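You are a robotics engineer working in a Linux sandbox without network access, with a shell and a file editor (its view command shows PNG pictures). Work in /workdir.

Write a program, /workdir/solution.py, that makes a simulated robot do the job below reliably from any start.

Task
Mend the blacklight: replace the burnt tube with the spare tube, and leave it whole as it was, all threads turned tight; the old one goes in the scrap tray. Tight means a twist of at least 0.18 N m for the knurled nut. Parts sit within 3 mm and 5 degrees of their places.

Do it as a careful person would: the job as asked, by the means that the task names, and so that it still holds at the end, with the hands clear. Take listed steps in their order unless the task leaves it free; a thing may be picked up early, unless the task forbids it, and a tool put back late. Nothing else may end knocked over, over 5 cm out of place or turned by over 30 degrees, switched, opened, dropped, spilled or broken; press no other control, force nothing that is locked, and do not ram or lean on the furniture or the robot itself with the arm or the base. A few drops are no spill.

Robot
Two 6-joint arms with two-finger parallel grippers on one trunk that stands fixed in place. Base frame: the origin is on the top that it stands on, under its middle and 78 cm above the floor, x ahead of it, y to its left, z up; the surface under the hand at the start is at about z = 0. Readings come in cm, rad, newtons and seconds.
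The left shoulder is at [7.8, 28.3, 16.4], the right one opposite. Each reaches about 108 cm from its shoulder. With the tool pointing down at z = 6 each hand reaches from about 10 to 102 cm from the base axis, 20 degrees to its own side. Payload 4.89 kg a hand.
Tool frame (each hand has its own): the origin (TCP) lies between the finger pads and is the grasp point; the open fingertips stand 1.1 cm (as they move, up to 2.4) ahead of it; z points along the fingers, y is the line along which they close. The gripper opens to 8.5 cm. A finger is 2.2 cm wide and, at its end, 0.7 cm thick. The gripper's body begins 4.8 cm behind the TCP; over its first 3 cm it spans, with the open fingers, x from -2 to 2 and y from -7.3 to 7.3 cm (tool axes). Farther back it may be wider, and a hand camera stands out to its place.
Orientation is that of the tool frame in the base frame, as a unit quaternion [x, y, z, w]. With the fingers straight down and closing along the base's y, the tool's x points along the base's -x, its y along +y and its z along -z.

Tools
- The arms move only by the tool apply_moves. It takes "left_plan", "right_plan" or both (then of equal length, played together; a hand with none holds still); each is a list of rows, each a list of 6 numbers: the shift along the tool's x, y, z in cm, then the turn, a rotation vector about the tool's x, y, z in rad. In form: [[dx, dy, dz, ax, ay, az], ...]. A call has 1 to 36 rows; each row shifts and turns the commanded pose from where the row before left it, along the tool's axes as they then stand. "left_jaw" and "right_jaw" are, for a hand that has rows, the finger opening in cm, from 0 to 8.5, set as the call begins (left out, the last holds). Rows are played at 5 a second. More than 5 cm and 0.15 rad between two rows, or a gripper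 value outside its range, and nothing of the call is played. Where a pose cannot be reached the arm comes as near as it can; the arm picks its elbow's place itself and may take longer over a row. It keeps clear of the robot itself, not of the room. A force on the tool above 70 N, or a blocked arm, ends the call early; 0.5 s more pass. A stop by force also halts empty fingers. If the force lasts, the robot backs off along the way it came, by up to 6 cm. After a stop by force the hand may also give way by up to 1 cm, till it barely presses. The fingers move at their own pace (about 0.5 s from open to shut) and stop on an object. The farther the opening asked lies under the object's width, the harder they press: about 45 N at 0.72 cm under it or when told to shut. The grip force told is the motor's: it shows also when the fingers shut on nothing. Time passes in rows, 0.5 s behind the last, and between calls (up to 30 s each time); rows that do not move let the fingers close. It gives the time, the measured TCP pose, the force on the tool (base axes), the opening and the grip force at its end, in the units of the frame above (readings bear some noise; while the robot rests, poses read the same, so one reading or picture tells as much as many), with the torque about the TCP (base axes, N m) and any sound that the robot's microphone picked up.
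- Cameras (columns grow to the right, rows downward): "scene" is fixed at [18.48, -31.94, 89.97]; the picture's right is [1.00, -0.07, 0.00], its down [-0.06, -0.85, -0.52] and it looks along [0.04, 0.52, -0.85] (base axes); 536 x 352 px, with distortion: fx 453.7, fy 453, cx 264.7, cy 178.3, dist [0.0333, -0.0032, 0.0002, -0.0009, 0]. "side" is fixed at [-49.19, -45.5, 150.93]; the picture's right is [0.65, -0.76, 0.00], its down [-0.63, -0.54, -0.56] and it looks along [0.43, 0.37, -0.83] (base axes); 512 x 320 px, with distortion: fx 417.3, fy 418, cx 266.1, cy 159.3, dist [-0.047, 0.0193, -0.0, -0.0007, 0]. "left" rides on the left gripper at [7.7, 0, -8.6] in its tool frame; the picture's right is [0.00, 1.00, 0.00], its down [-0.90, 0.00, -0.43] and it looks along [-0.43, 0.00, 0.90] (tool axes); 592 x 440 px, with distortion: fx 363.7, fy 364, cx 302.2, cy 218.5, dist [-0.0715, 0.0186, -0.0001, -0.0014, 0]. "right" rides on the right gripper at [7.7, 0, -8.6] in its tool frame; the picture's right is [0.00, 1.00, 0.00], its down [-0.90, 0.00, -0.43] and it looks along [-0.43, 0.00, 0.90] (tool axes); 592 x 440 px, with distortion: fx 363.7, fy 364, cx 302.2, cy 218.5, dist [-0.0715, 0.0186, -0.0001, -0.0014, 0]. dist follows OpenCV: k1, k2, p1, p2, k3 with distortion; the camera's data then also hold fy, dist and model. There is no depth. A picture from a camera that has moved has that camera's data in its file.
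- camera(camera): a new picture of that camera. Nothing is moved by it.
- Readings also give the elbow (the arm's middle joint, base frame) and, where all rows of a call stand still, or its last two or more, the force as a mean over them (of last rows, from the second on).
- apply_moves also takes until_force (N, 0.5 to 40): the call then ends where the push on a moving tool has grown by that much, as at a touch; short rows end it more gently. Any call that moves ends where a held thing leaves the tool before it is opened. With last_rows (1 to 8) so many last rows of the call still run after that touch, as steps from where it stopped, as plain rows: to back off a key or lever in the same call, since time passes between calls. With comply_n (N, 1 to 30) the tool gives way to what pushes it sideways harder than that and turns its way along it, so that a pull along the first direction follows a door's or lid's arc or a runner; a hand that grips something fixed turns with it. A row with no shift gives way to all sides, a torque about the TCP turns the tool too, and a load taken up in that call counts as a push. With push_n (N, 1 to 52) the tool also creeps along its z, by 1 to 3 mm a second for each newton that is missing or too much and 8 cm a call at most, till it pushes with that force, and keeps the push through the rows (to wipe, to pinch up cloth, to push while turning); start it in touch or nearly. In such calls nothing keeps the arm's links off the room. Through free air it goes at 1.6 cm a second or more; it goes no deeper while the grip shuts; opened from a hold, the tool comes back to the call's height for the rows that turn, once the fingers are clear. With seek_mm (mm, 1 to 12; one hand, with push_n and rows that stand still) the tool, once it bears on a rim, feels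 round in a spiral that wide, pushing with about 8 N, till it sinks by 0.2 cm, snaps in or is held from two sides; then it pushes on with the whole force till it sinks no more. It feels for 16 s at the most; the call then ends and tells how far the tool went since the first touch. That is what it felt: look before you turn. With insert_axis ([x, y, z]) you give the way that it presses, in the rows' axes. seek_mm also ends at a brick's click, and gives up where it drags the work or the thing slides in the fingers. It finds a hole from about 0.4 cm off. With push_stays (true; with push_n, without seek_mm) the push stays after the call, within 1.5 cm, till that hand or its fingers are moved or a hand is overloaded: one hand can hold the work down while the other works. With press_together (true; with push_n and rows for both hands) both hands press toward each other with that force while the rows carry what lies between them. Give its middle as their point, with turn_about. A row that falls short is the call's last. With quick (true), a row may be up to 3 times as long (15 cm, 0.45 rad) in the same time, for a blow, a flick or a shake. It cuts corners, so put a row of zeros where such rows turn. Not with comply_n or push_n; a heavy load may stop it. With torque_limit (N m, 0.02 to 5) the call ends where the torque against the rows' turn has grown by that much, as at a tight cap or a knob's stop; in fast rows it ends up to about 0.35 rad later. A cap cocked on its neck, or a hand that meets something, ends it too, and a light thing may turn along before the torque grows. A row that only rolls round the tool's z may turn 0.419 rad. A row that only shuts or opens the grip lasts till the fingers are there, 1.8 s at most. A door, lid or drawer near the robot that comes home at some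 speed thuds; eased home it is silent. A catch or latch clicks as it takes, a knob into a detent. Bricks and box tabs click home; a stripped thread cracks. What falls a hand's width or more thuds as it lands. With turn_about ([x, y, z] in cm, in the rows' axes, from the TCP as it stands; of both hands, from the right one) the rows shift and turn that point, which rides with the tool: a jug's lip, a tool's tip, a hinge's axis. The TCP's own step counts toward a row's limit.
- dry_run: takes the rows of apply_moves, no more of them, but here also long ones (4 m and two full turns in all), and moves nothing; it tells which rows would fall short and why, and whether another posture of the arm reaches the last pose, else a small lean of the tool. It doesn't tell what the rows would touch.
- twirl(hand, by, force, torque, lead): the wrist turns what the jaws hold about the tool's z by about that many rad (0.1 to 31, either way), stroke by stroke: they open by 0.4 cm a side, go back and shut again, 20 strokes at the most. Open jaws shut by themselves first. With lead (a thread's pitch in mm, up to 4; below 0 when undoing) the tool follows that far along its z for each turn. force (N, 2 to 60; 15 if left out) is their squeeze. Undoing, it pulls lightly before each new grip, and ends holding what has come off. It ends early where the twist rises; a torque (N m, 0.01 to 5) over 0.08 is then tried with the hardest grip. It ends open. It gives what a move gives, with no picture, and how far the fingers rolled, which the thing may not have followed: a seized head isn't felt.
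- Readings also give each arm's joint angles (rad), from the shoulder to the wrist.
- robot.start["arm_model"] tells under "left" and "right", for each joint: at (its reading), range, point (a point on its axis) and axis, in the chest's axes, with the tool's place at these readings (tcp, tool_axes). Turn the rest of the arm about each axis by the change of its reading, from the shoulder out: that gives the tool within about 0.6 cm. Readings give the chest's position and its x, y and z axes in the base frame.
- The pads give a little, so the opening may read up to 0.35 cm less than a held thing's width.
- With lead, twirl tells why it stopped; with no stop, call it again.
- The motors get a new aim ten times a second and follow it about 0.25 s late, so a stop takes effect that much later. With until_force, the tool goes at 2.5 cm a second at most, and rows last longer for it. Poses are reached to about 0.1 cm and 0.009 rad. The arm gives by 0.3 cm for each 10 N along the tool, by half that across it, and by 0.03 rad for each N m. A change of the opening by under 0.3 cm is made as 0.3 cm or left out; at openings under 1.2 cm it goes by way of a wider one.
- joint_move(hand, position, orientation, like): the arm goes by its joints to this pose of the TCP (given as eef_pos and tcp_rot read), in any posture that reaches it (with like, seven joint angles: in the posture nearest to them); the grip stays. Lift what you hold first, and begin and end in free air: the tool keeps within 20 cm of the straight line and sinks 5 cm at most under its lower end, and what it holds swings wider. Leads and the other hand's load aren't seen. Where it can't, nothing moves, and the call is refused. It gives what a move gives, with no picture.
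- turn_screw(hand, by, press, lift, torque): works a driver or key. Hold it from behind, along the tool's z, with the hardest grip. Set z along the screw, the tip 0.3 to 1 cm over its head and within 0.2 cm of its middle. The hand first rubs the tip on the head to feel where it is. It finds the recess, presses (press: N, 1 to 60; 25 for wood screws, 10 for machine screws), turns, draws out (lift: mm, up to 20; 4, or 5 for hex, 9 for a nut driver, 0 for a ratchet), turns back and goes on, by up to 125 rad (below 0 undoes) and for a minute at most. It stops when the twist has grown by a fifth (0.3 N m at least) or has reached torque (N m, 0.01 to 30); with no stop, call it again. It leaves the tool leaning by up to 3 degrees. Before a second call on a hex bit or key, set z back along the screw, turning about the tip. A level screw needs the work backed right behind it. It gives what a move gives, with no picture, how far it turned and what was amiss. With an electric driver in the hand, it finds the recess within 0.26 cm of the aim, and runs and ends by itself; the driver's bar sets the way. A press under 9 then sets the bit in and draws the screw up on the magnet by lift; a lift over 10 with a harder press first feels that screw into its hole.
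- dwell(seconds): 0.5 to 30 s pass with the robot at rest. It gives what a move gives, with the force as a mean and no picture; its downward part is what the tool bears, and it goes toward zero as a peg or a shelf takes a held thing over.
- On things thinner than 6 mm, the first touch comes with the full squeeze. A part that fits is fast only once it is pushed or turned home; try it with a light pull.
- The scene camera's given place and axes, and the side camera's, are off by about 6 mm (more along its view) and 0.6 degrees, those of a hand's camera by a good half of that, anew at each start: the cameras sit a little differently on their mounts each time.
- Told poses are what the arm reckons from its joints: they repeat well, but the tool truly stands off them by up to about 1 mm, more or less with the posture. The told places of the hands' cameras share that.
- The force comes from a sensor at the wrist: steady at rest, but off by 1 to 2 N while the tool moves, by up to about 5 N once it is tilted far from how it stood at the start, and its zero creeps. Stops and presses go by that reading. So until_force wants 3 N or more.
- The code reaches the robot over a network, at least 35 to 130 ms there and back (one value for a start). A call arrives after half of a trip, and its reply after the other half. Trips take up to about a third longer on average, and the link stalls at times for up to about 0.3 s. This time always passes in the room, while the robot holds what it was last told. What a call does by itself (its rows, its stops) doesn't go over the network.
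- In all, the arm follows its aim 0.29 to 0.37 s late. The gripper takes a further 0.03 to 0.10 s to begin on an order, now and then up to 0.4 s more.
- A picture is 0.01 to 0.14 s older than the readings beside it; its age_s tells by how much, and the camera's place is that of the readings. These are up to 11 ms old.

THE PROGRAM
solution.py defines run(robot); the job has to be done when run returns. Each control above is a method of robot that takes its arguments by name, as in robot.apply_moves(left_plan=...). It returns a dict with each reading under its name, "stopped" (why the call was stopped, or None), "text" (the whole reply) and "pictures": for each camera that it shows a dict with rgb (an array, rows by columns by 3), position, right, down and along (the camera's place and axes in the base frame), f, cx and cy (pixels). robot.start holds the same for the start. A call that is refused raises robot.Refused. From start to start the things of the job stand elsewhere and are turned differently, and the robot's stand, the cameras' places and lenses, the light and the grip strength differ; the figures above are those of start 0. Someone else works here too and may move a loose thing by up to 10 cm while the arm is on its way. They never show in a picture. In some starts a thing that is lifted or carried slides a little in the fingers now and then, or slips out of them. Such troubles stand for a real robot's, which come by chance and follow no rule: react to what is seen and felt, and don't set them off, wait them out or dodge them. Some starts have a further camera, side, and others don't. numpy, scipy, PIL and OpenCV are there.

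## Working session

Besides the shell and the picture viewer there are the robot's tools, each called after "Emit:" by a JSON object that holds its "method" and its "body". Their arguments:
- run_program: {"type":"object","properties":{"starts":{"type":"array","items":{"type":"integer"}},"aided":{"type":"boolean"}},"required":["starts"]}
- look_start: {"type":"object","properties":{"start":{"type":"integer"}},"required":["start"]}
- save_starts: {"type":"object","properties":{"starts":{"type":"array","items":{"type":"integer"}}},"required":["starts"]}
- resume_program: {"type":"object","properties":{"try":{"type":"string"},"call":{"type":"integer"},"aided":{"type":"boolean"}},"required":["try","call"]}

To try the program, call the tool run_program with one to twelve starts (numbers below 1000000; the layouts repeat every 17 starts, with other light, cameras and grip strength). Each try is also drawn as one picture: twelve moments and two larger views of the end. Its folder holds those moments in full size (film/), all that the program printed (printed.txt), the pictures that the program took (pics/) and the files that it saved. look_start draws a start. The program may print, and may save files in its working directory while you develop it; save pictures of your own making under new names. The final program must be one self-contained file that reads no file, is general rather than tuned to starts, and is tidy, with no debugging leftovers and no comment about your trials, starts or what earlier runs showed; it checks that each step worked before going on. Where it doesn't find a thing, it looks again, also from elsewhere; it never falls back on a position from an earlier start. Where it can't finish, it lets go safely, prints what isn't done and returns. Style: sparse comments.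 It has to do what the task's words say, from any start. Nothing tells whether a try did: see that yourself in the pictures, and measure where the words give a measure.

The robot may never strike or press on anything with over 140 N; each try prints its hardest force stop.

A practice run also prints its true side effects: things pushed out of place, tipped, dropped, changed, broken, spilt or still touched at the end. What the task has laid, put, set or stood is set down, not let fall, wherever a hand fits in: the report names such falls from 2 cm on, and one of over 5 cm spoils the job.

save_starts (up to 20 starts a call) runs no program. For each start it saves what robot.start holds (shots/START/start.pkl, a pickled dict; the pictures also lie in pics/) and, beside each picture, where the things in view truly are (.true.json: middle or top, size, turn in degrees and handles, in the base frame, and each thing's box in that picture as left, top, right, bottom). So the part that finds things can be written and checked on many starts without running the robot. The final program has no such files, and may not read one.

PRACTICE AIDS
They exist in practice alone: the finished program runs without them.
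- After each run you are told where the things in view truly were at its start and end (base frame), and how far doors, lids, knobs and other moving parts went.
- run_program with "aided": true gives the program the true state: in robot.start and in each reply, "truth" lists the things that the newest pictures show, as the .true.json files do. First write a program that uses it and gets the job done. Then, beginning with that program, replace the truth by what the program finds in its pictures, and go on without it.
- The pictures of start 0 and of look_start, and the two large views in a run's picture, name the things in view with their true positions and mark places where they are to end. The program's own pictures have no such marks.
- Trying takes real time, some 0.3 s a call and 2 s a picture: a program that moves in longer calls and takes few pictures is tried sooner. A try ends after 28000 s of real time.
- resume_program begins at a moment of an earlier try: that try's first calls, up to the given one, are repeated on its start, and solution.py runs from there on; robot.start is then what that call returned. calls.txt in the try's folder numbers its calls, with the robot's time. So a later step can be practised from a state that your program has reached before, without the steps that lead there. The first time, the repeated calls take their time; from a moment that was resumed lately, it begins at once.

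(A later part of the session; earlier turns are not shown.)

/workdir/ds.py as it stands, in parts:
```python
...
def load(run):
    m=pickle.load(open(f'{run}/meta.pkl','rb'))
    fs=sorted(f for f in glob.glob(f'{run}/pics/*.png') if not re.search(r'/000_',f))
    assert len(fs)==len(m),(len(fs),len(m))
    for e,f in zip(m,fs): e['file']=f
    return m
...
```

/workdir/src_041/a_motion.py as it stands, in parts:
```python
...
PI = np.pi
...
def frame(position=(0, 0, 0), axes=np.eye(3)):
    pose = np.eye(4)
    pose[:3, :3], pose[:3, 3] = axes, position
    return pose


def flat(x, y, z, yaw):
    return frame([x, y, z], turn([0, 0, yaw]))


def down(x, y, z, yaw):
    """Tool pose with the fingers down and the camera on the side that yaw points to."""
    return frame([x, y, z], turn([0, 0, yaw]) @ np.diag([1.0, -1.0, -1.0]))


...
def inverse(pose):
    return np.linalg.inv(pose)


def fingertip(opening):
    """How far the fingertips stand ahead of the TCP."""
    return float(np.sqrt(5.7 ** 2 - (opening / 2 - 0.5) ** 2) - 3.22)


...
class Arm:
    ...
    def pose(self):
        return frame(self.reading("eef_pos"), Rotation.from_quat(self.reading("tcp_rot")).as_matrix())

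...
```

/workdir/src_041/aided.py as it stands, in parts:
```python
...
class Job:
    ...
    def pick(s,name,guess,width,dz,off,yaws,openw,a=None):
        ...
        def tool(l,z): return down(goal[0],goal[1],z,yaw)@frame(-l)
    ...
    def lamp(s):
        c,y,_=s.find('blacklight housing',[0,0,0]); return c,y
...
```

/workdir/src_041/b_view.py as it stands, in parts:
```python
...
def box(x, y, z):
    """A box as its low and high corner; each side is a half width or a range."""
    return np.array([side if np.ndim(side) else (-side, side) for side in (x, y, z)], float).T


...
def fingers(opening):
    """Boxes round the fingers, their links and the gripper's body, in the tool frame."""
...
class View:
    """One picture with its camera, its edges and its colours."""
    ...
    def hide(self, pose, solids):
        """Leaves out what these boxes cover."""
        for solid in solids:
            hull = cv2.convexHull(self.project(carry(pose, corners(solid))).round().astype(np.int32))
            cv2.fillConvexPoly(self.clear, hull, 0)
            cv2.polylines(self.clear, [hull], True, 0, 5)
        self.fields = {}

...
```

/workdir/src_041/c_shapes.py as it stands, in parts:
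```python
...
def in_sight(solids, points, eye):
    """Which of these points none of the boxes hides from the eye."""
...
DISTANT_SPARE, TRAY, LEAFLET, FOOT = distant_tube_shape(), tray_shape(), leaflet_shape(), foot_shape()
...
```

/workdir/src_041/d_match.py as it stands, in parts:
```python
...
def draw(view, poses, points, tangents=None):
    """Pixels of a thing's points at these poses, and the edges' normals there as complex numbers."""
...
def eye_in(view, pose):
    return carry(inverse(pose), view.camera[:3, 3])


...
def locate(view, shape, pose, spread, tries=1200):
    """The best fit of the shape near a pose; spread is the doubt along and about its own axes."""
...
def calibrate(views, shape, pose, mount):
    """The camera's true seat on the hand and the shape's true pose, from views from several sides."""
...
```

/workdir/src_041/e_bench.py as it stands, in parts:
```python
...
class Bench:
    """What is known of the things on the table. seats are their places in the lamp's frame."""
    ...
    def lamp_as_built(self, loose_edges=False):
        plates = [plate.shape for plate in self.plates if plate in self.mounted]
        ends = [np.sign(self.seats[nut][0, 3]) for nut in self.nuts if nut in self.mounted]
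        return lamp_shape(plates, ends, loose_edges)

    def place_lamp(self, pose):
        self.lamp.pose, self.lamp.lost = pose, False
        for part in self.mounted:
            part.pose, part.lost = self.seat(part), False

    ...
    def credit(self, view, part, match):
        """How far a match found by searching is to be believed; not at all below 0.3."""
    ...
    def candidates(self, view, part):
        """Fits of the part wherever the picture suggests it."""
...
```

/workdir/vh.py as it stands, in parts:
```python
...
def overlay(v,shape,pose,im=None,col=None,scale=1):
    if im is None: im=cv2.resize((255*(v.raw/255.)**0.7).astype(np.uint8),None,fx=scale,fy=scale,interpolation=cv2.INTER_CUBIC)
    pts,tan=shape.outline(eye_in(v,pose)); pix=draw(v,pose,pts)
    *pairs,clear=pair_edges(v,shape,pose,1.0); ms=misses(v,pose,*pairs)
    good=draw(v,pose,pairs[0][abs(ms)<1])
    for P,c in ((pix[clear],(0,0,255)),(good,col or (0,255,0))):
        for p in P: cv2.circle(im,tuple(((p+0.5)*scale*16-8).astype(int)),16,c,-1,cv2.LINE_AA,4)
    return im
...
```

View /workdir/v/a.png

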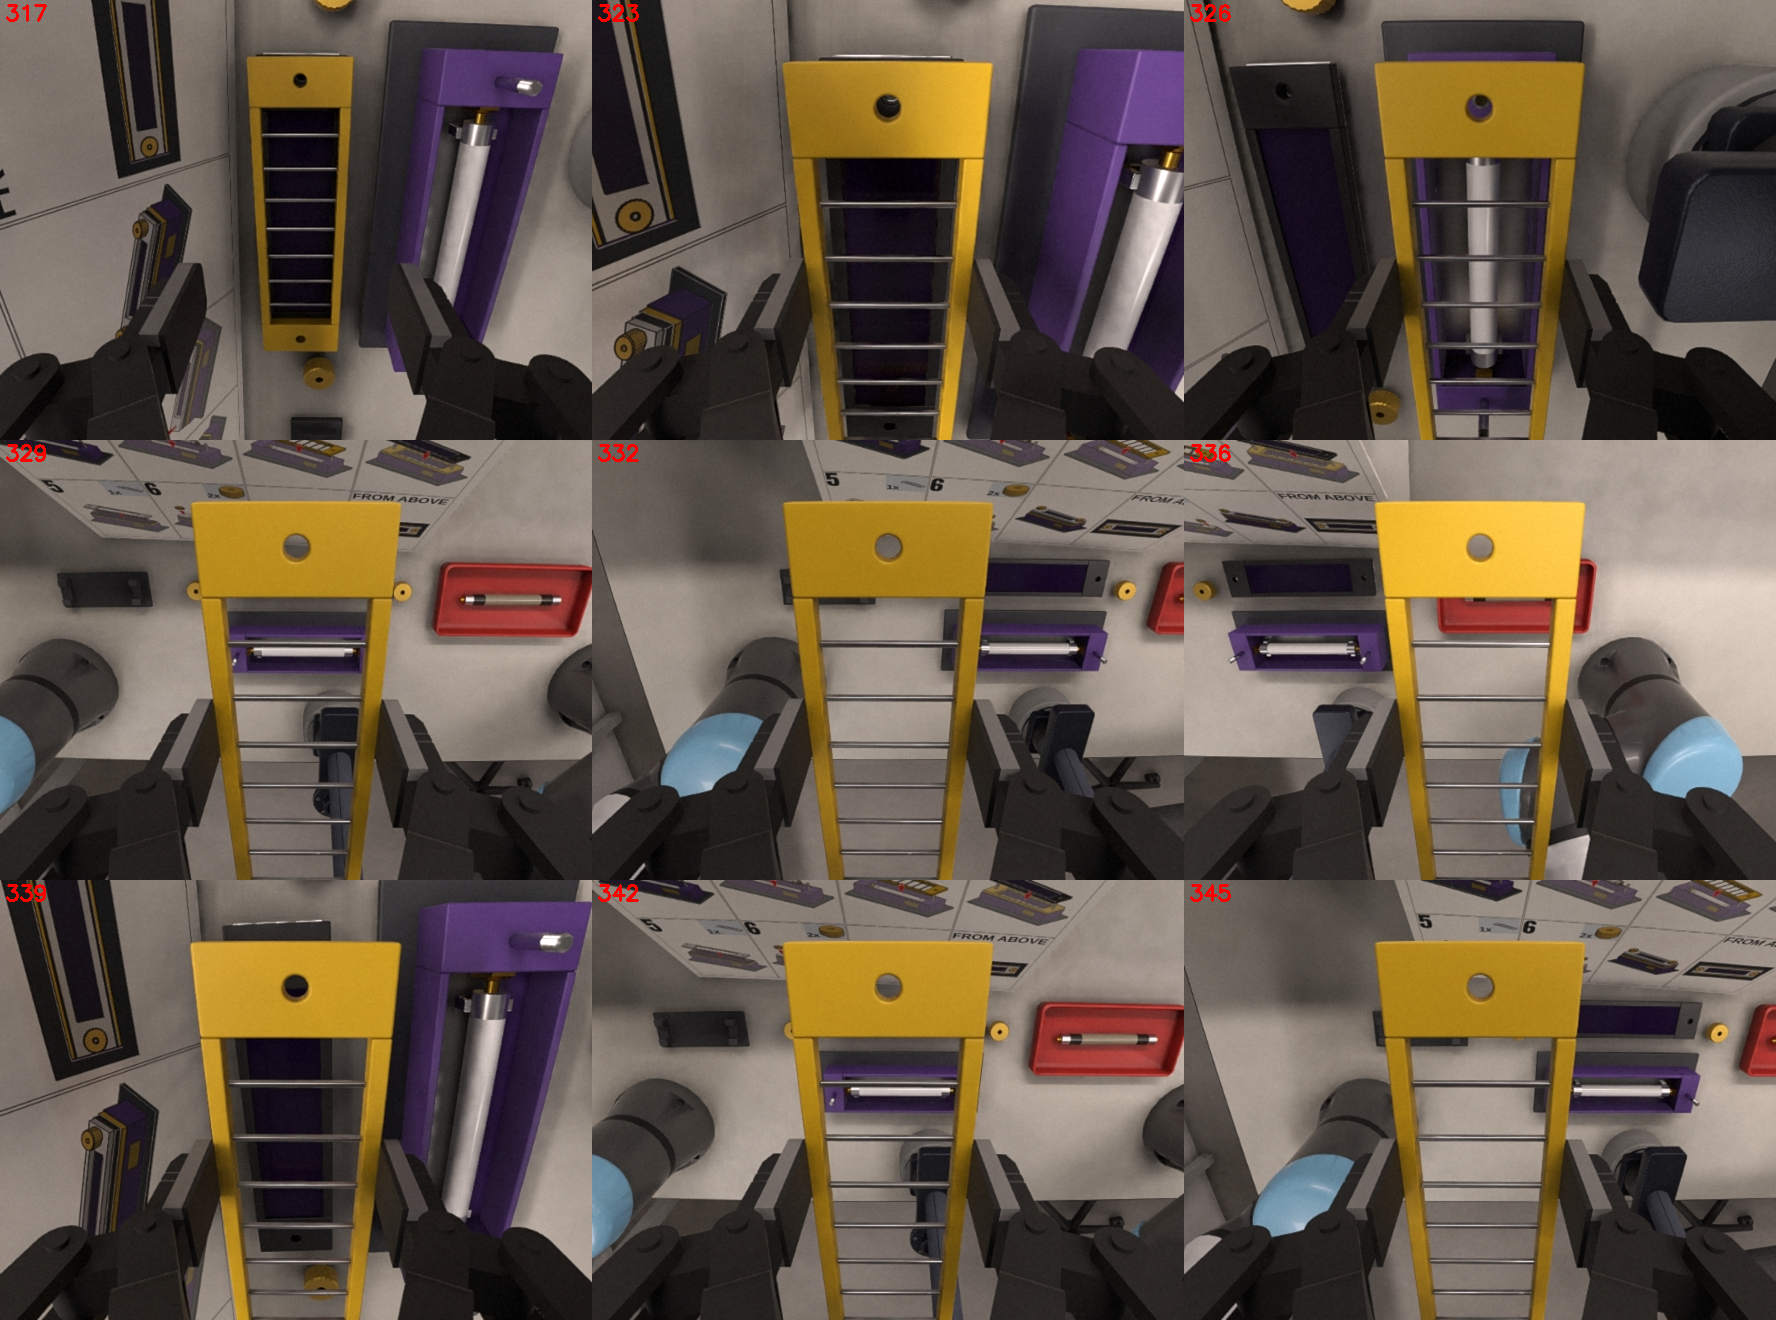

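```bash
cd /workdir; ls runs/042_start209/pics/*_right.png | xargs -n1 basename | sort -n | head -12 | tr '\n' ' '; cat > raw.py <<'E'
from t30 import *
import json
CAM=frame([7.7,0,-8.6],Rotation.from_matrix(np.column_stack([[0,1,0],[-.9028,0,-.4301],[-.4301,0,.9028]])).as_matrix())
def raw(run,n,mount=np.eye(4),opening=8.5):
    f=f'runs/{run}/pics/{n:03d}_right'; p=json.load(open(f+'.json')); im=cv2.imread(f+'.png'); p['rgb']=im[...,::-1]
    v=View(p,mount); v.tool=v.told@inverse(CAM); v.hide(v.tool,fingers(opening)); v.raw=im; return v
def numbers(run): return sorted(int(f.split('/')[-1][:-10]) for f in glob.glob(f'runs/{run}/pics/*_right.png') if '/000_' not in f)
def mount_of(run,lamp):
    ns=numbers(run); vs=[raw(run,n) for n in ns[:9]]; vs=[v for v in vs if v.tool[2,3]<25][:6]
    b=Bench([np.array([6,-42,0.]),np.array([6,42,0.])])
    return calibrate(vs,b.lamp_as_built(True),flat(*lamp,0,-PI/2),np.eye(4))
E
cat > t64.py <<'E'
from raw import *
run='042_start209'; mount,pose,worst=mount_of(run,(13,5)); print(mount[:3,3],pose[:3,3],worst)
b=Bench([np.array([6,-42,0.]),np.array([6,42,0.])]); b.mounted={b.spare}; b.place_lamp(pose); G=b.plates[0].shape
for p,z in ((b.plates[2],.4),(b.plates[1],1.25)): p.pose,p.lost=flat(22.6,5.1,z,-PI/2),False
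v=raw(run,326,mount,G.width); hold=inverse(down(3,0,fingertip(G.width)+.25-G.height/2,0))
m=locate(v,G,v.tool@hold,[.4,.08,.35,.01,.04,.008]); print('guard',m.pose[:3,3],m[2:]); hold=inverse(v.tool)@m.pose
v.hide(m.pose,G.bulk); ims=[]
for shape in (b.lamp_as_built(),FOOT):
    for f in (settle,locate):
        k=f(v,shape,pose,np.array([.25,.25,0,0,0,.01])); print(f.__name__,k.pose[:3,3],np.round(k[2:6],2),k.good,shape.least)
    for c,sp in shape.spots.items():
        sp=sp[in_sight(shape.solids,sp,eye_in(v,k.pose))]; px=draw(v,k.pose,sp); cl=v.pick(v.clear,px)>0; print('  ',c,sp[cl].tolist(),v.pick(v.colours[c],px)[cl].round(1))
    ims.append(overlay(v,shape,k.pose,scale=1.5))
cv2.imwrite('v/a.png',np.hstack(ims))
for n in (329,332,336):
    v=raw(run,n,mount,G.width); v.hide(v.tool@hold,[box(*G.size/2)]); b.lamp.lost=True
    print(n,[(f.pose[:2,3].round(1).tolist(),np.round(f[2:6],2).tolist(),round(b.credit(v,b.lamp,f),2)) for f in b.candidates(v,b.lamp)])
E
python3 t64.py
```

```text
000_right.png 009_right.png 013_right.png 016_right.png 019_right.png 023_right.png 026_right.png 030_right.png 034_right.png 037_right.png 041_right.png 045_right.png [ 0.203  0.142 -0.075] [13.014  5.116  0.   ] 0.7328521200374273
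guard [13.071  5.084  9.109] (np.float64(0.721892940709795), 0.9827586206896551, 0.5786163522012578, np.float64(0.4127109880316055), True)
settle [13.043  5.06   0.   ] [0.83 0.57 0.32 0.2 ] True (0.5, 0.4)
locate [13.041  5.059  0.   ] [0.83 0.57 0.33 0.2 ] True (0.5, 0.4)
   dark [[11.0, 4.0, 0.8], [11.0, -4.0, 0.8]] [0.2 0.2]
   purple [[-8.1, 1.6900000000000002, 4.6], [-8.1, 2.39, 4.6]] [1. 1.]
settle [13.031  5.098  0.   ] [0.99 0.23 0.28 0.17] False (0.5, 0.4)
locate [13.031  5.098  0.   ] [0.99 0.23 0.28 0.17] False (0.5, 0.4)
   dark [[11.0, 4.0, 0.8], [11.0, -4.0, 0.8]] [0.2 0.2]
329 [([22.1, -24.4], [0.37, 0.03, 0.88, -0.1], 0.0), ([23.2, -19.1], [0.28, 0.06, 0.88, -0.17], 0.0), ([19.6, -24.4], [0.41, 0.06, 0.93, -0.05], 0.0), ([19.5, -24.3], [0.72, 0.1, 0.92, 0.25], 0.0), ([19.5, -26.0], [0.78, 0.04, 0.88, 0.26], 0.0), ([19.9, -24.3], [0.48, 0.19, 0.93, 0.07], 0.0)]
332 [([13.0, 5.2], [0.72, 0.96, 0.64, 0.44], 0.0), ([18.7, 6.2], [0.36, 0.35, 0.6, 0.02], 0.0), ([13.0, 5.2], [0.71, 0.97, 0.64, 0.44], 0.0), ([20.3, -0.5], [0.53, 0.52, 0.64, 0.19], 0.0), ([20.3, 6.3], [0.88, 0.33, 0.45, 0.24], 0.0), ([20.3, 6.4], [0.92, 0.34, 0.45, 0.26], 0.0)]
336 [([13.1, 5.1], [0.73, 0.8, 0.86, 0.55], np.float64(0.55)), ([13.1, 2.5], [0.63, 0.76, 0.72, 0.37], np.float64(0.37)), ([18.9, 3.1], [0.34, 0.46, 0.74, 0.06], 0.0), ([22.2, 7.1], [0.68, 0.89, 1.0, 0.62], np.float64(0.62)), ([22.1, 4.6], [0.81, 0.89, 0.57, 0.42], 0.0), ([22.0, 1.6], [0.85, 0.95, 0.48, 0.4], 0.0)]
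```

View /workdir/v/a.png

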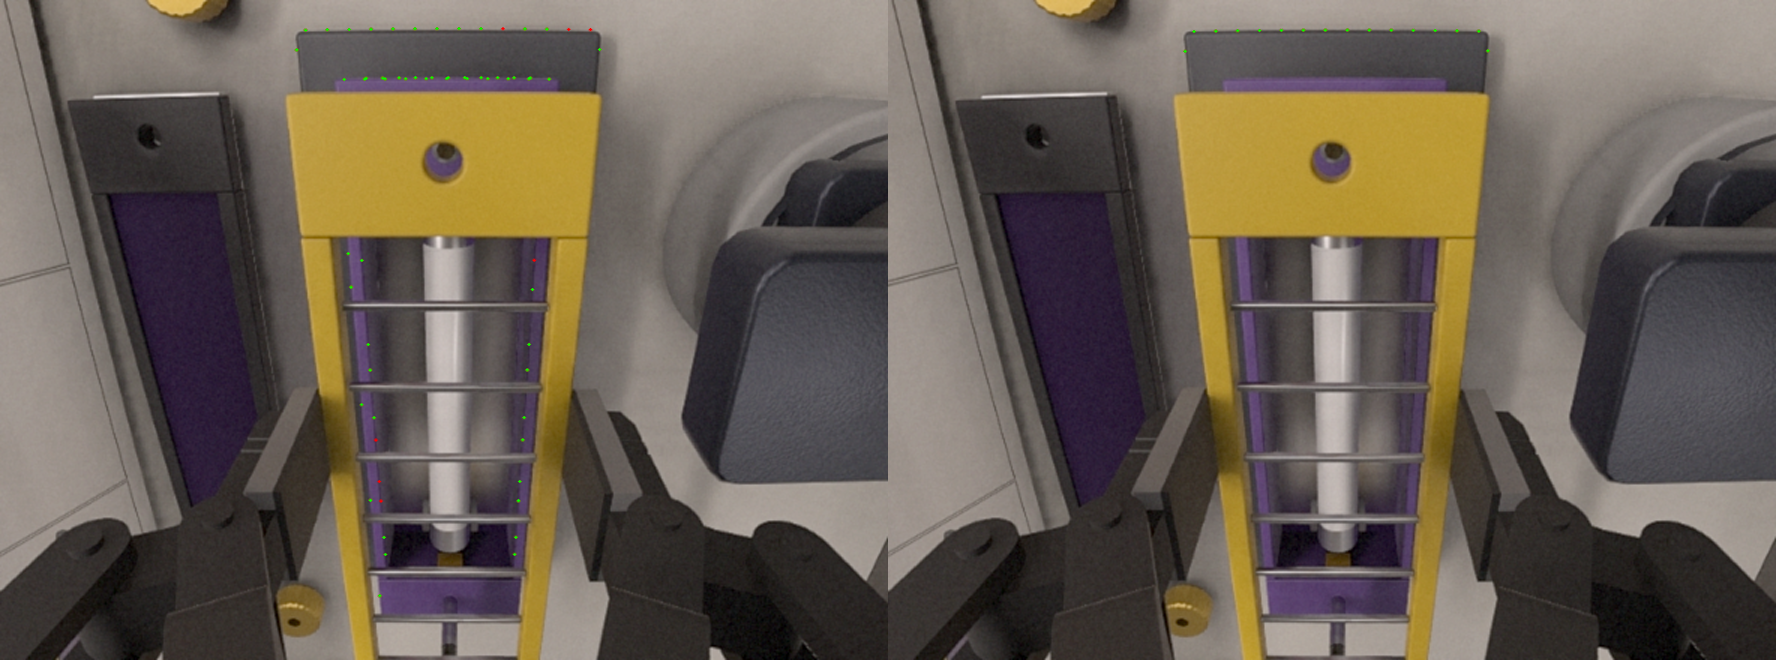

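```bash
cd /workdir && wc -l src/*.py && cat src/e_bench.py
```

```text
   276 src/a_motion.py
   199 src/aided.py
   126 src/b_view.py
   211 src/c_shapes.py
   163 src/d_match.py
   367 src/e_bench.py
    32 src/exp1.py
    29 src/exp2.py
   498 src/f_hands.py
   360 src/g_job.py
   150 src/h_dev.py
  2411 total


# ---------------------------------------------------------------- what stands on the table

REAR_EDGE_X, PARTITION_X, PARTITION_TOP = -8.0, 47.5, 28.0


class Part:
    """A thing and where it was last seen; lost if it is known not to be there any more.

    mistaken are poses that came to nothing; awkward are those at which it could not be gripped plainly.
    """

    def __init__(self, shape, pose=None):
        self.shape, self.name, self.pose = shape, shape.name, pose
        self.lost = pose is None
        self.mistaken, self.awkward = [], []


def filled(solid, spacing):
    ticks = map(np.linspace, *solid, np.ceil((solid[1] - solid[0]) / spacing).astype(int) + 1)
    return np.stack(np.meshgrid(*ticks), -1).reshape(-1, 3)


def tool_points(opening):
    """Points of the fingers, the gripper's body, its camera and the wrist, in the tool frame."""
    tip, gap = fingertip(opening), opening / 2
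    points = [filled(box(2.0, 6.5 + 0.17 * gap, (-8.5, -6.2)), 1.5), filled(box((5, 10), 2.5, (-10, -7)), 1.5),
              filled(box(4.0, 4.0, (-20, -8.5)), 4.0)]
    for side in (-1, 1):
        points.append(filled(box(1.1, sorted([side * gap, side * (gap + 0.7)]), (tip - 3.9, tip)), [1.1, 0.35, 1]))
        points.append(filled(box(0.9, sorted([side * gap, side * (gap + 1.4)]), (tip - 4.5, tip - 0.6)), [2, 0.35, 1]))
        points.append(filled(box(1.7, sorted([side * gap, side * (gap + 3.1)]), (-4.8, tip - 4.3)), 1.2))
        points.append(filled(box(1.7, [side * (4.8 + 0.6 * gap)] * 2, (-5.5, -4.5)), 1.2))
    return np.vstack(points)


def tilt_of(pose):
    return float(np.arccos(np.clip(pose[2, 2], -1, 1)))


def apart(a, b):
    return norm(a[:3, 3] - b[:3, 3])


def angle_between(a, b):
    return norm(rotvec(a[:3, :3].T @ b[:3, :3]))


def covered(points, parts, margin):
    return np.any([np.all(abs(carry(inverse(part.pose), points)[..., :2]) < part.shape.size[:2] / 2 + margin, -1)
                   for part in parts], 0)


def guises(shape, pose):
    """The ways in which a thing that is about here may lie; a nut may also rest on its collar and its rim."""
    if shape not in NUTS:
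        return [(shape, pose)]
    bottom = flat(*pose[:2, 3], pose[2, 3] - shape.height / 2, yaw_of(pose))
    ways = [(guise, bottom @ flat(0, 0, guise.height / 2, yaw)) for guise in NUTS for yaw in guise.yaws]
    return ways + [(guise, way @ frame(axes=turn([0, -0.75, 0]))) for guise, way in ways if guise is TIPPED_NUT]


def best_of(matches, share=0.73):
    """The best match. An upturned nut has all the edges of an upright one, and its collar's rim shows only in part."""
    best = max(matches, key=lambda match: match.score)
    upturned = [match for match in matches if best.shape is NUT and match.shape is UPTURNED_NUT
                and apart(match.pose, best.pose) < 1 and match.edges > share * best.edges]
    return max(upturned, key=lambda match: match.edges, default=best)


def grounded(view, match, tops):
    """A nut's distance is hard to see: slides it along the line of sight till it rests on one of these levels."""
    sight, tilt = match.pose[:3, 3] - view.camera[:3, 3], tilt_of(match.pose)
    lowest = match.pose[2, 3] - (NUT.height * np.cos(tilt) + NUT.width * np.sin(tilt)) / 2
    rise = min(np.subtract(tops, lowest), key=abs, default=0)
    return match._replace(pose=shifted(match.pose, sight * rise / sight[2])) if abs(rise) < 1 else match


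def likely(match):
    """Where a thing is expected, clear edges make up for glare on its colours."""
    return match.good or match.edges > 0.7 and match.colour > 0.4 and match.shown > 0.12


def looks_right(view, match):
    """The burnt tube is blackened near its ends, and the spare is not."""
    if match.shape not in (*TUBES, DISTANT_SPARE):
        return True
    shades = []
    for xs in (np.linspace(4.3, 5.1, 5), np.linspace(1, 3, 5)):
        pixels = draw(view, match.pose, np.outer([*xs, *-xs], ray(0)))
        shades.append(view.pick(view.rgb.mean(2), pixels)[view.pick(view.clear, pixels) > 0])
    return all(map(len, shades)) and (np.median(shades[0]) < 0.7 * np.median(shades[1])) == (match.shape is BURNT)


class Bench:
    """What is known of the things on the table. seats are their places in the lamp's frame."""

    def __init__(self, arm_bases):
        self.lamp, self.tray, self.leaflet = Part(lamp_shape()), Part(TRAY), Part(LEAFLET)
        self.burnt, self.spare = Part(BURNT), Part(SPARE)
        self.plates, self.nuts = [Part(shape) for shape in PLATES], [Part(NUT), Part(NUT)]
        self.parts = [self.lamp, self.tray, self.leaflet, self.burnt, self.spare, *self.plates, *self.nuts]
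        self.seats = {self.burnt: frame(UP * TUBE_Z), self.spare: frame(UP * TUBE_Z)}
        z = HOUSING_TOP
        for plate in self.plates:
            self.seats[plate] = frame(UP * (z + plate.shape.top))
            z += plate.shape.height
        for nut, end in zip(self.nuts, (1, -1)):
            self.seats[nut] = frame([end * STUD_X, 0, z + NUT.top])
        self.mounted = {self.burnt, *self.plates, *self.nuts}
        self.pillars = [(base[:2], 11.5) for base in arm_bases] + [(np.zeros(2), 5.5)]
        self.overviews, self.vacated = [], []

    def seat(self, part):
        return self.lamp.pose @ self.seats[part]

    def others(self, part):
        return [other for other in self.parts if other is not part and not other.lost]

    def tops_of_piles(self, part):
        """The loose plates but this one that have no other on them, the nearest to the lamp first."""
        loose = [plate for plate in self.plates if plate in self.others(part) and plate not in self.mounted]
        tops = [plate for plate in loose
                if not any(other.pose[2, 3] > plate.pose[2, 3] + 0.3 and covered(plate.pose[:3, 3], [other], 2.5)
                           for other in loose)]
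        return sorted(tops, key=lambda plate: apart(plate.pose, self.lamp.pose))

    def lamp_as_built(self, loose_edges=False):
        plates = [plate.shape for plate in self.plates if plate in self.mounted]
        ends = [np.sign(self.seats[nut][0, 3]) for nut in self.nuts if nut in self.mounted]
        return lamp_shape(plates, ends, loose_edges)

    def place_lamp(self, pose):
        self.lamp.pose, self.lamp.lost = pose, False
        for part in self.mounted:
            part.pose, part.lost = self.seat(part), False

    def clearance(self, points, part=None):
        """The least distance of these points from the table, its partition and all known things but this part."""
        least = min(points[:, 2].min(), np.maximum(PARTITION_X - points[:, 0], points[:, 2] - PARTITION_TOP).min())
        for other in self.others(part):
            local = carry(inverse(other.pose), points[points[:, 2] < other.pose[2, 3] + other.shape.height + 4])
            for low, high in other.shape.bulk if len(local) else ():
                least = min(least, np.linalg.norm(np.maximum(np.maximum(low - local, local - high), 0), axis=1).min())
        return least

    def shows(self, part, points, eye):
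        """Whether no other known thing hides these points of the part from the eye."""
        sights = [(other.shape.bulk, carry(inverse(other.pose), [eye, *points])) for other in self.others(part)]
        return all(in_sight(bulk, local[1:], local[0]).all() for bulk, local in sights)

    def robot_gap(self, points):
        """The robot's bases widen above the table, and the arm does not mind what it holds."""
        points = points[points[:, 2] > 2.5, :2]
        return min(np.linalg.norm(points - axis, axis=1).min(initial=99) - radius for axis, radius in self.pillars)

    def sunk(self, part, pose):
        """How deep the part would stick in what is under it; below 0 if it would float."""
        points = carry(pose, filled(box(*(part.shape.size[:2] / 2 - 0.35), [-part.shape.height / 2] * 2), 0.35))
        ground = np.zeros(len(points))
        for other in self.others(part):
            local = carry(inverse(other.pose), points)[:, :2]
            for low, high in other.shape.bulk:
                if norm((high - low)[:2]) > 1:
                    over = np.all((local > low[:2]) & (local < high[:2]), axis=1)
                    ground[over] = np.maximum(ground[over], other.pose[2, 3] + high[2])
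        return (ground - points[:, 2]).max()

    def survey(self, view):
        """Takes in a picture of the table from high up."""
        self.overviews, self.vacated = self.overviews + [view], []
        leaflet, match = self.leaflet, None
        if not leaflet.lost:
            match = locate(view, LEAFLET, leaflet.pose, [0.4, 0.4, 0, 0, 0, 0.015])
        if not (match and match.good):
            match = max((locate(view, LEAFLET, self.lamp.pose @ frame([x, 25.5, 0]), [2.5, 1.6, 0, 0, 0, 0.08], 3000)
                         for x in range(-12, 13, 4)), key=lambda fit: fit.score)
        log("leaflet", match, leaflet)  # DEV
        if match.good and match.score > 0.29:
            leaflet.pose, leaflet.lost = match.pose, False

    def bare(self, points):
        """Where nothing unknown stands: the table last showed bare there, or did before a known thing covered it."""
        now = ever = False
        for view in self.overviews:
            pixels = view.project(points * [1, 1, 0])
            now = np.where(view.pick(view.clear, pixels), view.pick(view.colours["bare"], pixels) > 0.5, now)
            ever = ever | now
        return now | ever & covered(points, self.others(None) + self.vacated, 2.0)

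    def free_spots(self, part, near, yaws, spacing, cell=0.4):
        """Level poses on bare table with room for the fingers, the nearest first."""
        xs, ys = np.arange(1, PARTITION_X - 7, cell), np.arange(-60, 56, cell)
        grid = np.stack(np.meshgrid(xs, ys, [0], indexing="ij"), -1)[:, :, 0]
        shape, spots = part.shape, []
        free = self.bare(grid) & ~covered(grid, self.others(part), 0.3)
        for axis, radius in self.pillars:
            free &= np.linalg.norm(grid[..., :2] - axis, axis=2) > radius + 0.5
        ticks = np.arange(-32, 33) * cell
        for rank, yaw in enumerate(yaws):
            along, across, _ = abs(np.stack(np.meshgrid(ticks, ticks, [0], indexing="ij"), -1)[:, :, 0]
                                   @ turn(UP * yaw)).transpose(2, 0, 1)
            footprint = (along < shape.size[0] / 2 + 0.6) & (across < shape.width / 2 + 0.6)
            footprint |= (along < min(4.5, shape.size[0] / 2 + 1.8)) & (across < shape.width / 2 + 1.6)
            room = cv2.erode(np.uint8(free), np.uint8(footprint), borderValue=0)
            spots += [(norm(spot[:2] - near[:2]) + 1.5 * rank, *spot[:2], yaw) for spot in grid[room > 0]]
        chosen = []
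        for _, x, y, yaw in sorted(spots):
            pose = flat(x, y, shape.height / 2, yaw)
            if all(apart(pose, other) > spacing for other in chosen):
                chosen.append(pose)
                yield pose

    def levels(self, part, spot, margin=0.5):
        """The heights of what the part may lie on near this spot."""
        tops = {0.0}
        for other in self.others(part):
            local = carry(inverse(other.pose), spot)
            if np.all(abs(local[:2]) < other.shape.size[:2] / 2 + margin) and tilt_of(other.pose) < 0.02:
                if other is self.lamp:
                    tops |= {BASE_TOP, HOUSING_TOP}
                elif other is self.tray:
                    tops |= {TRAY_FLOOR, TRAY.height}
                elif other in self.plates:
                    tops.add(round(other.pose[2, 3] + other.shape.top, 2))
        return sorted(tops)

    def fit(self, view, part, shape, pose):
        """The part's pose near this one: lying flat on something if that explains the picture."""
        if shape is TRAY:
            return locate(view, shape, pose, [0.6, 0.6, 0, 0, 0, 0.07])
        turns = [0.05 * (shape in PLATES), 0.04, 0.07] if shape not in NUTS else [0, 0, 0.3 * (shape is TIPPED_NUT)]
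        free = locate(view, shape, pose, [0.6, 0.6, 0.4, *turns])
        fits, tops = [free], self.levels(part, free.pose[:3, 3])
        if covered(free.pose[:3, 3], [self.lamp], -0.5):
            tops.remove(0.0)
        for z in np.add(tops, shape.height / 2):
            if abs(z - free.pose[2, 3]) < 0.8 and tilt_of(free.pose) < 0.15:
                level = flat(*free.pose[:2, 3], z, yaw_of(free.pose))
                match = locate(view, shape, level, [0.3, 0.3, 0, 0, 0, 0.2 * turns[2]], 600)
                fits.append(match._replace(score=match.score + 0.06))
        if fits[1:] and free.pose[2, 3] < shape.height / 2:
            del fits[0]
        if shape not in (NUT, UPTURNED_NUT):
            return max(fits, key=lambda match: match.score)
        if 0.3 < free.edges < 0.8:  # it may lean on something
            match = locate(view, shape, free.pose, [0.3, 0.3, 0.4, 0.22, 0.22, 0])
            fits.append(match._replace(score=match.score - 0.05))
        return grounded(view, max(fits, key=lambda match: match.score), tops)

    def track(self, view, part, anyhow=False):
        """Follows a thing that should be where it was, or lie anyhow there; False if it is not."""
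        if part is self.lamp or part in self.mounted:
            spread = np.array([0.25, 0.25, 0, 0, 0, 0.01])
            for shape in (self.lamp_as_built(), FOOT):
                stayed, match = settle(view, shape, self.lamp.pose, spread), locate(view, shape, self.lamp.pose, spread)
                match = stayed if stayed.good and stayed.edges > match.edges - 0.1 else match
                if match.good:
                    break
            log("lamp", match, self.lamp)  # DEV
            if match.good:
                self.place_lamp(match.pose)
            self.lamp.lost = not match.good
            return match.good
        ways = guises(part.shape, part.pose) if anyhow or part.shape is NUT else [(part.shape, part.pose)]
        match = best_of([self.fit(view, part, *way) for way in ways])
        log("track", match, part)  # DEV
        part.lost = not (likely(match) and looks_right(view, match))
        if not part.lost:
            part.shape, part.pose = match.shape, match.pose
        return not part.lost

    def refresh(self, view, mover):
        """Follows the loose things that a fallen or dragged part may have pushed; a pile moves as one."""
        view.hide(mover.pose, mover.shape.bulk)
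        near = [part for part in self.others(mover) if part not in self.mounted and apart(part.pose, mover.pose) < 22]
        for part in (self.tray, self.burnt, self.spare):
            if part in near and apart(part.pose, mover.pose) < 14 and not self.track(view, part):
                self.search(view, part)
                part.lost = False
        loose = [part for part in (*self.plates, *self.nuts) if part in near]
        while loose:
            top = max(loose, key=lambda part: part.pose[2, 3])
            pile = [part for part in loose if norm(part.pose[:2, 3] - top.pose[:2, 3]) < 1]
            match = locate(view, top.shape, top.pose, [1.2, 1.2, 0, 0, 0, 0.1 * (top in self.plates)], 2500)
            log("refresh", match, top)  # DEV
            change = match.pose @ inverse(top.pose) if match.good and match.shown > 0.3 else np.eye(4)
            for part in pile:
                part.pose = change @ part.pose
                loose.remove(part)

    def credit(self, view, part, match):
        """How far a match found by searching is to be believed; not at all below 0.3."""
        pose, eye = match.pose, view.camera[:3, 3]
        sight = np.array([eye, 2 * pose[:3, 3] - eye])
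        for other in self.others(part):
            if other is self.leaflet or other.name == part.name:
                start, end = carry(inverse(other.pose), sight)
                if not in_sight(other.shape.bulk, end[None], start)[0]:
                    return 0.0
        if not (match.good and match.shown > 0.7 and pose[0, 3] > REAR_EDGE_X and looks_right(view, match)):
            return 0.0
        if part.shape in TUBES and self.sunk(part, pose) < -3:
            return 0.0
        score = match.score - 0.1 * sum(apart(pose, other) < 1.5 for other in part.mistaken)
        if match.shape in NUTS:
            score -= 0.15 * np.clip(self.sunk(part, pose) - 0.6, 0, 1.5)
        if match.shape not in PLATES:
            return score * (part in (self.lamp, self.tray) or self.shows(part, [pose[:3, 3] + UP * 0.8], eye))
        eye = eye_in(view, pose)
        return (score - 0.15 * min(abs(self.sunk(part, pose)), 1.5)) * (eye[2] > 0.25 * norm(eye))

    def candidates(self, view, part):
        """Fits of the part wherever the picture suggests it."""
        eye = view.camera[:3, 3]
        centre, reach = (eye + 0.7 * eye[2] * view.camera[:3, 2]) * [1, 1, 0], min(0.85 * eye[2], 40)
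        if part is self.lamp:
            return [locate(view, shape, pose, [0.6, 0.6, 0, 0, 0, 0.04]) for shape in (self.lamp_as_built(True), FOOT)
                    for pose in scan(view, shape, 0, centre, reach, 3)]
        fits, fallen = [], part.pose is not None and part is not self.tray
        for top in self.levels(part, part.pose[:3, 3], 3) if fallen else [0.0]:
            if part is self.spare:
                fits += [locate(view, DISTANT_SPARE, pose, [0.5, 0.5, 0.1, 0, 0.03, 0.05], 500)
                         for pose in scan(view, DISTANT_SPARE, top + SPARE.height / 2, centre, reach, 8)]
            shape = NUT if part in self.nuts else part.shape
            if fallen or part is not self.spare:
                poses = scan(view, shape, top + shape.height / 2, centre, reach)
                fits += [self.fit(view, part, *guise) for pose in poses for guise in guises(shape, pose)]
        if fallen and part not in self.nuts:
            fits += [self.fit(view, part, part.shape, pose) for pose in self.landings(view, part)]
        return fits

    def search(self, view, part):
        """Looks for the part in the whole picture."""
        fits = [fit._replace(score=self.credit(view, part, fit)) for fit in self.candidates(view, part)]
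        fits = [fit for fit in fits if fit.score > 0.3]
        if not fits:
            log("search failed", None, part)  # DEV
            return False
        best = best_of(fits)
        log("search", best, part)  # DEV
        heading = ray(-PI / 2) if part.pose is None else part.pose[:3, 0]
        pose = best.pose @ flat(0, 0, 0, PI * (best.pose[:3, 0] @ heading < 0))
        if part is self.lamp:
            self.place_lamp(pose)
        elif part in self.nuts:
            part.shape, part.pose, part.lost = best.shape, best.pose, False
        else:
            part.pose, part.lost = pose, False
        return True

    def landings(self, view, part):
        """Poses in which a plate or a tube that fell may lean on something, or a plate stand on its edge."""
        (x, y, height), yaw = part.pose[:3, 3], yaw_of(part.pose)
        if part in self.plates:
            leans = [(z, [roll, 0, 0]) for z, roll in product((1.5, 3, 5.5, 7.5), (-1.4, -0.8, -0.25, 0.25, 0.8, 1.4))]
        else:
            leans = [(z, [0, pitch, 0]) for z, pitch in product((1.5, 3.0, 4.5), (-0.18, -0.06, 0.06, 0.18))]
        spread = [1.5, 1.8, 1.0, 0.2 * (part in self.plates), 0.12, 0.1]
        guesses = [(flat(x, y, z, yaw) @ frame(axes=turn(lean)), spread) for z, lean in leans if z < height + 1]
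        for top, across in product(self.levels(part, [x, y, 0], 3), (-4, -2, 0, 2, 4) if part in self.plates else ()):
            pose = flat(x, y, top + part.shape.width / 2, yaw) @ frame([0, across, 0])
            facing = turn([-np.sign(eye_in(view, pose)[1]) * PI / 2, 0, 0])
            guesses.append((pose @ frame(axes=facing), [1.5, 0.3, 1.2, 0.1, 0.1, 0.02]))
        fits = [locate(view, part.shape, *guess, 2500) for guess in guesses]
        return [fit.pose for fit in sorted(fits, key=lambda fit: -self.credit(view, part, fit._replace(good=True)))[:4]]
```

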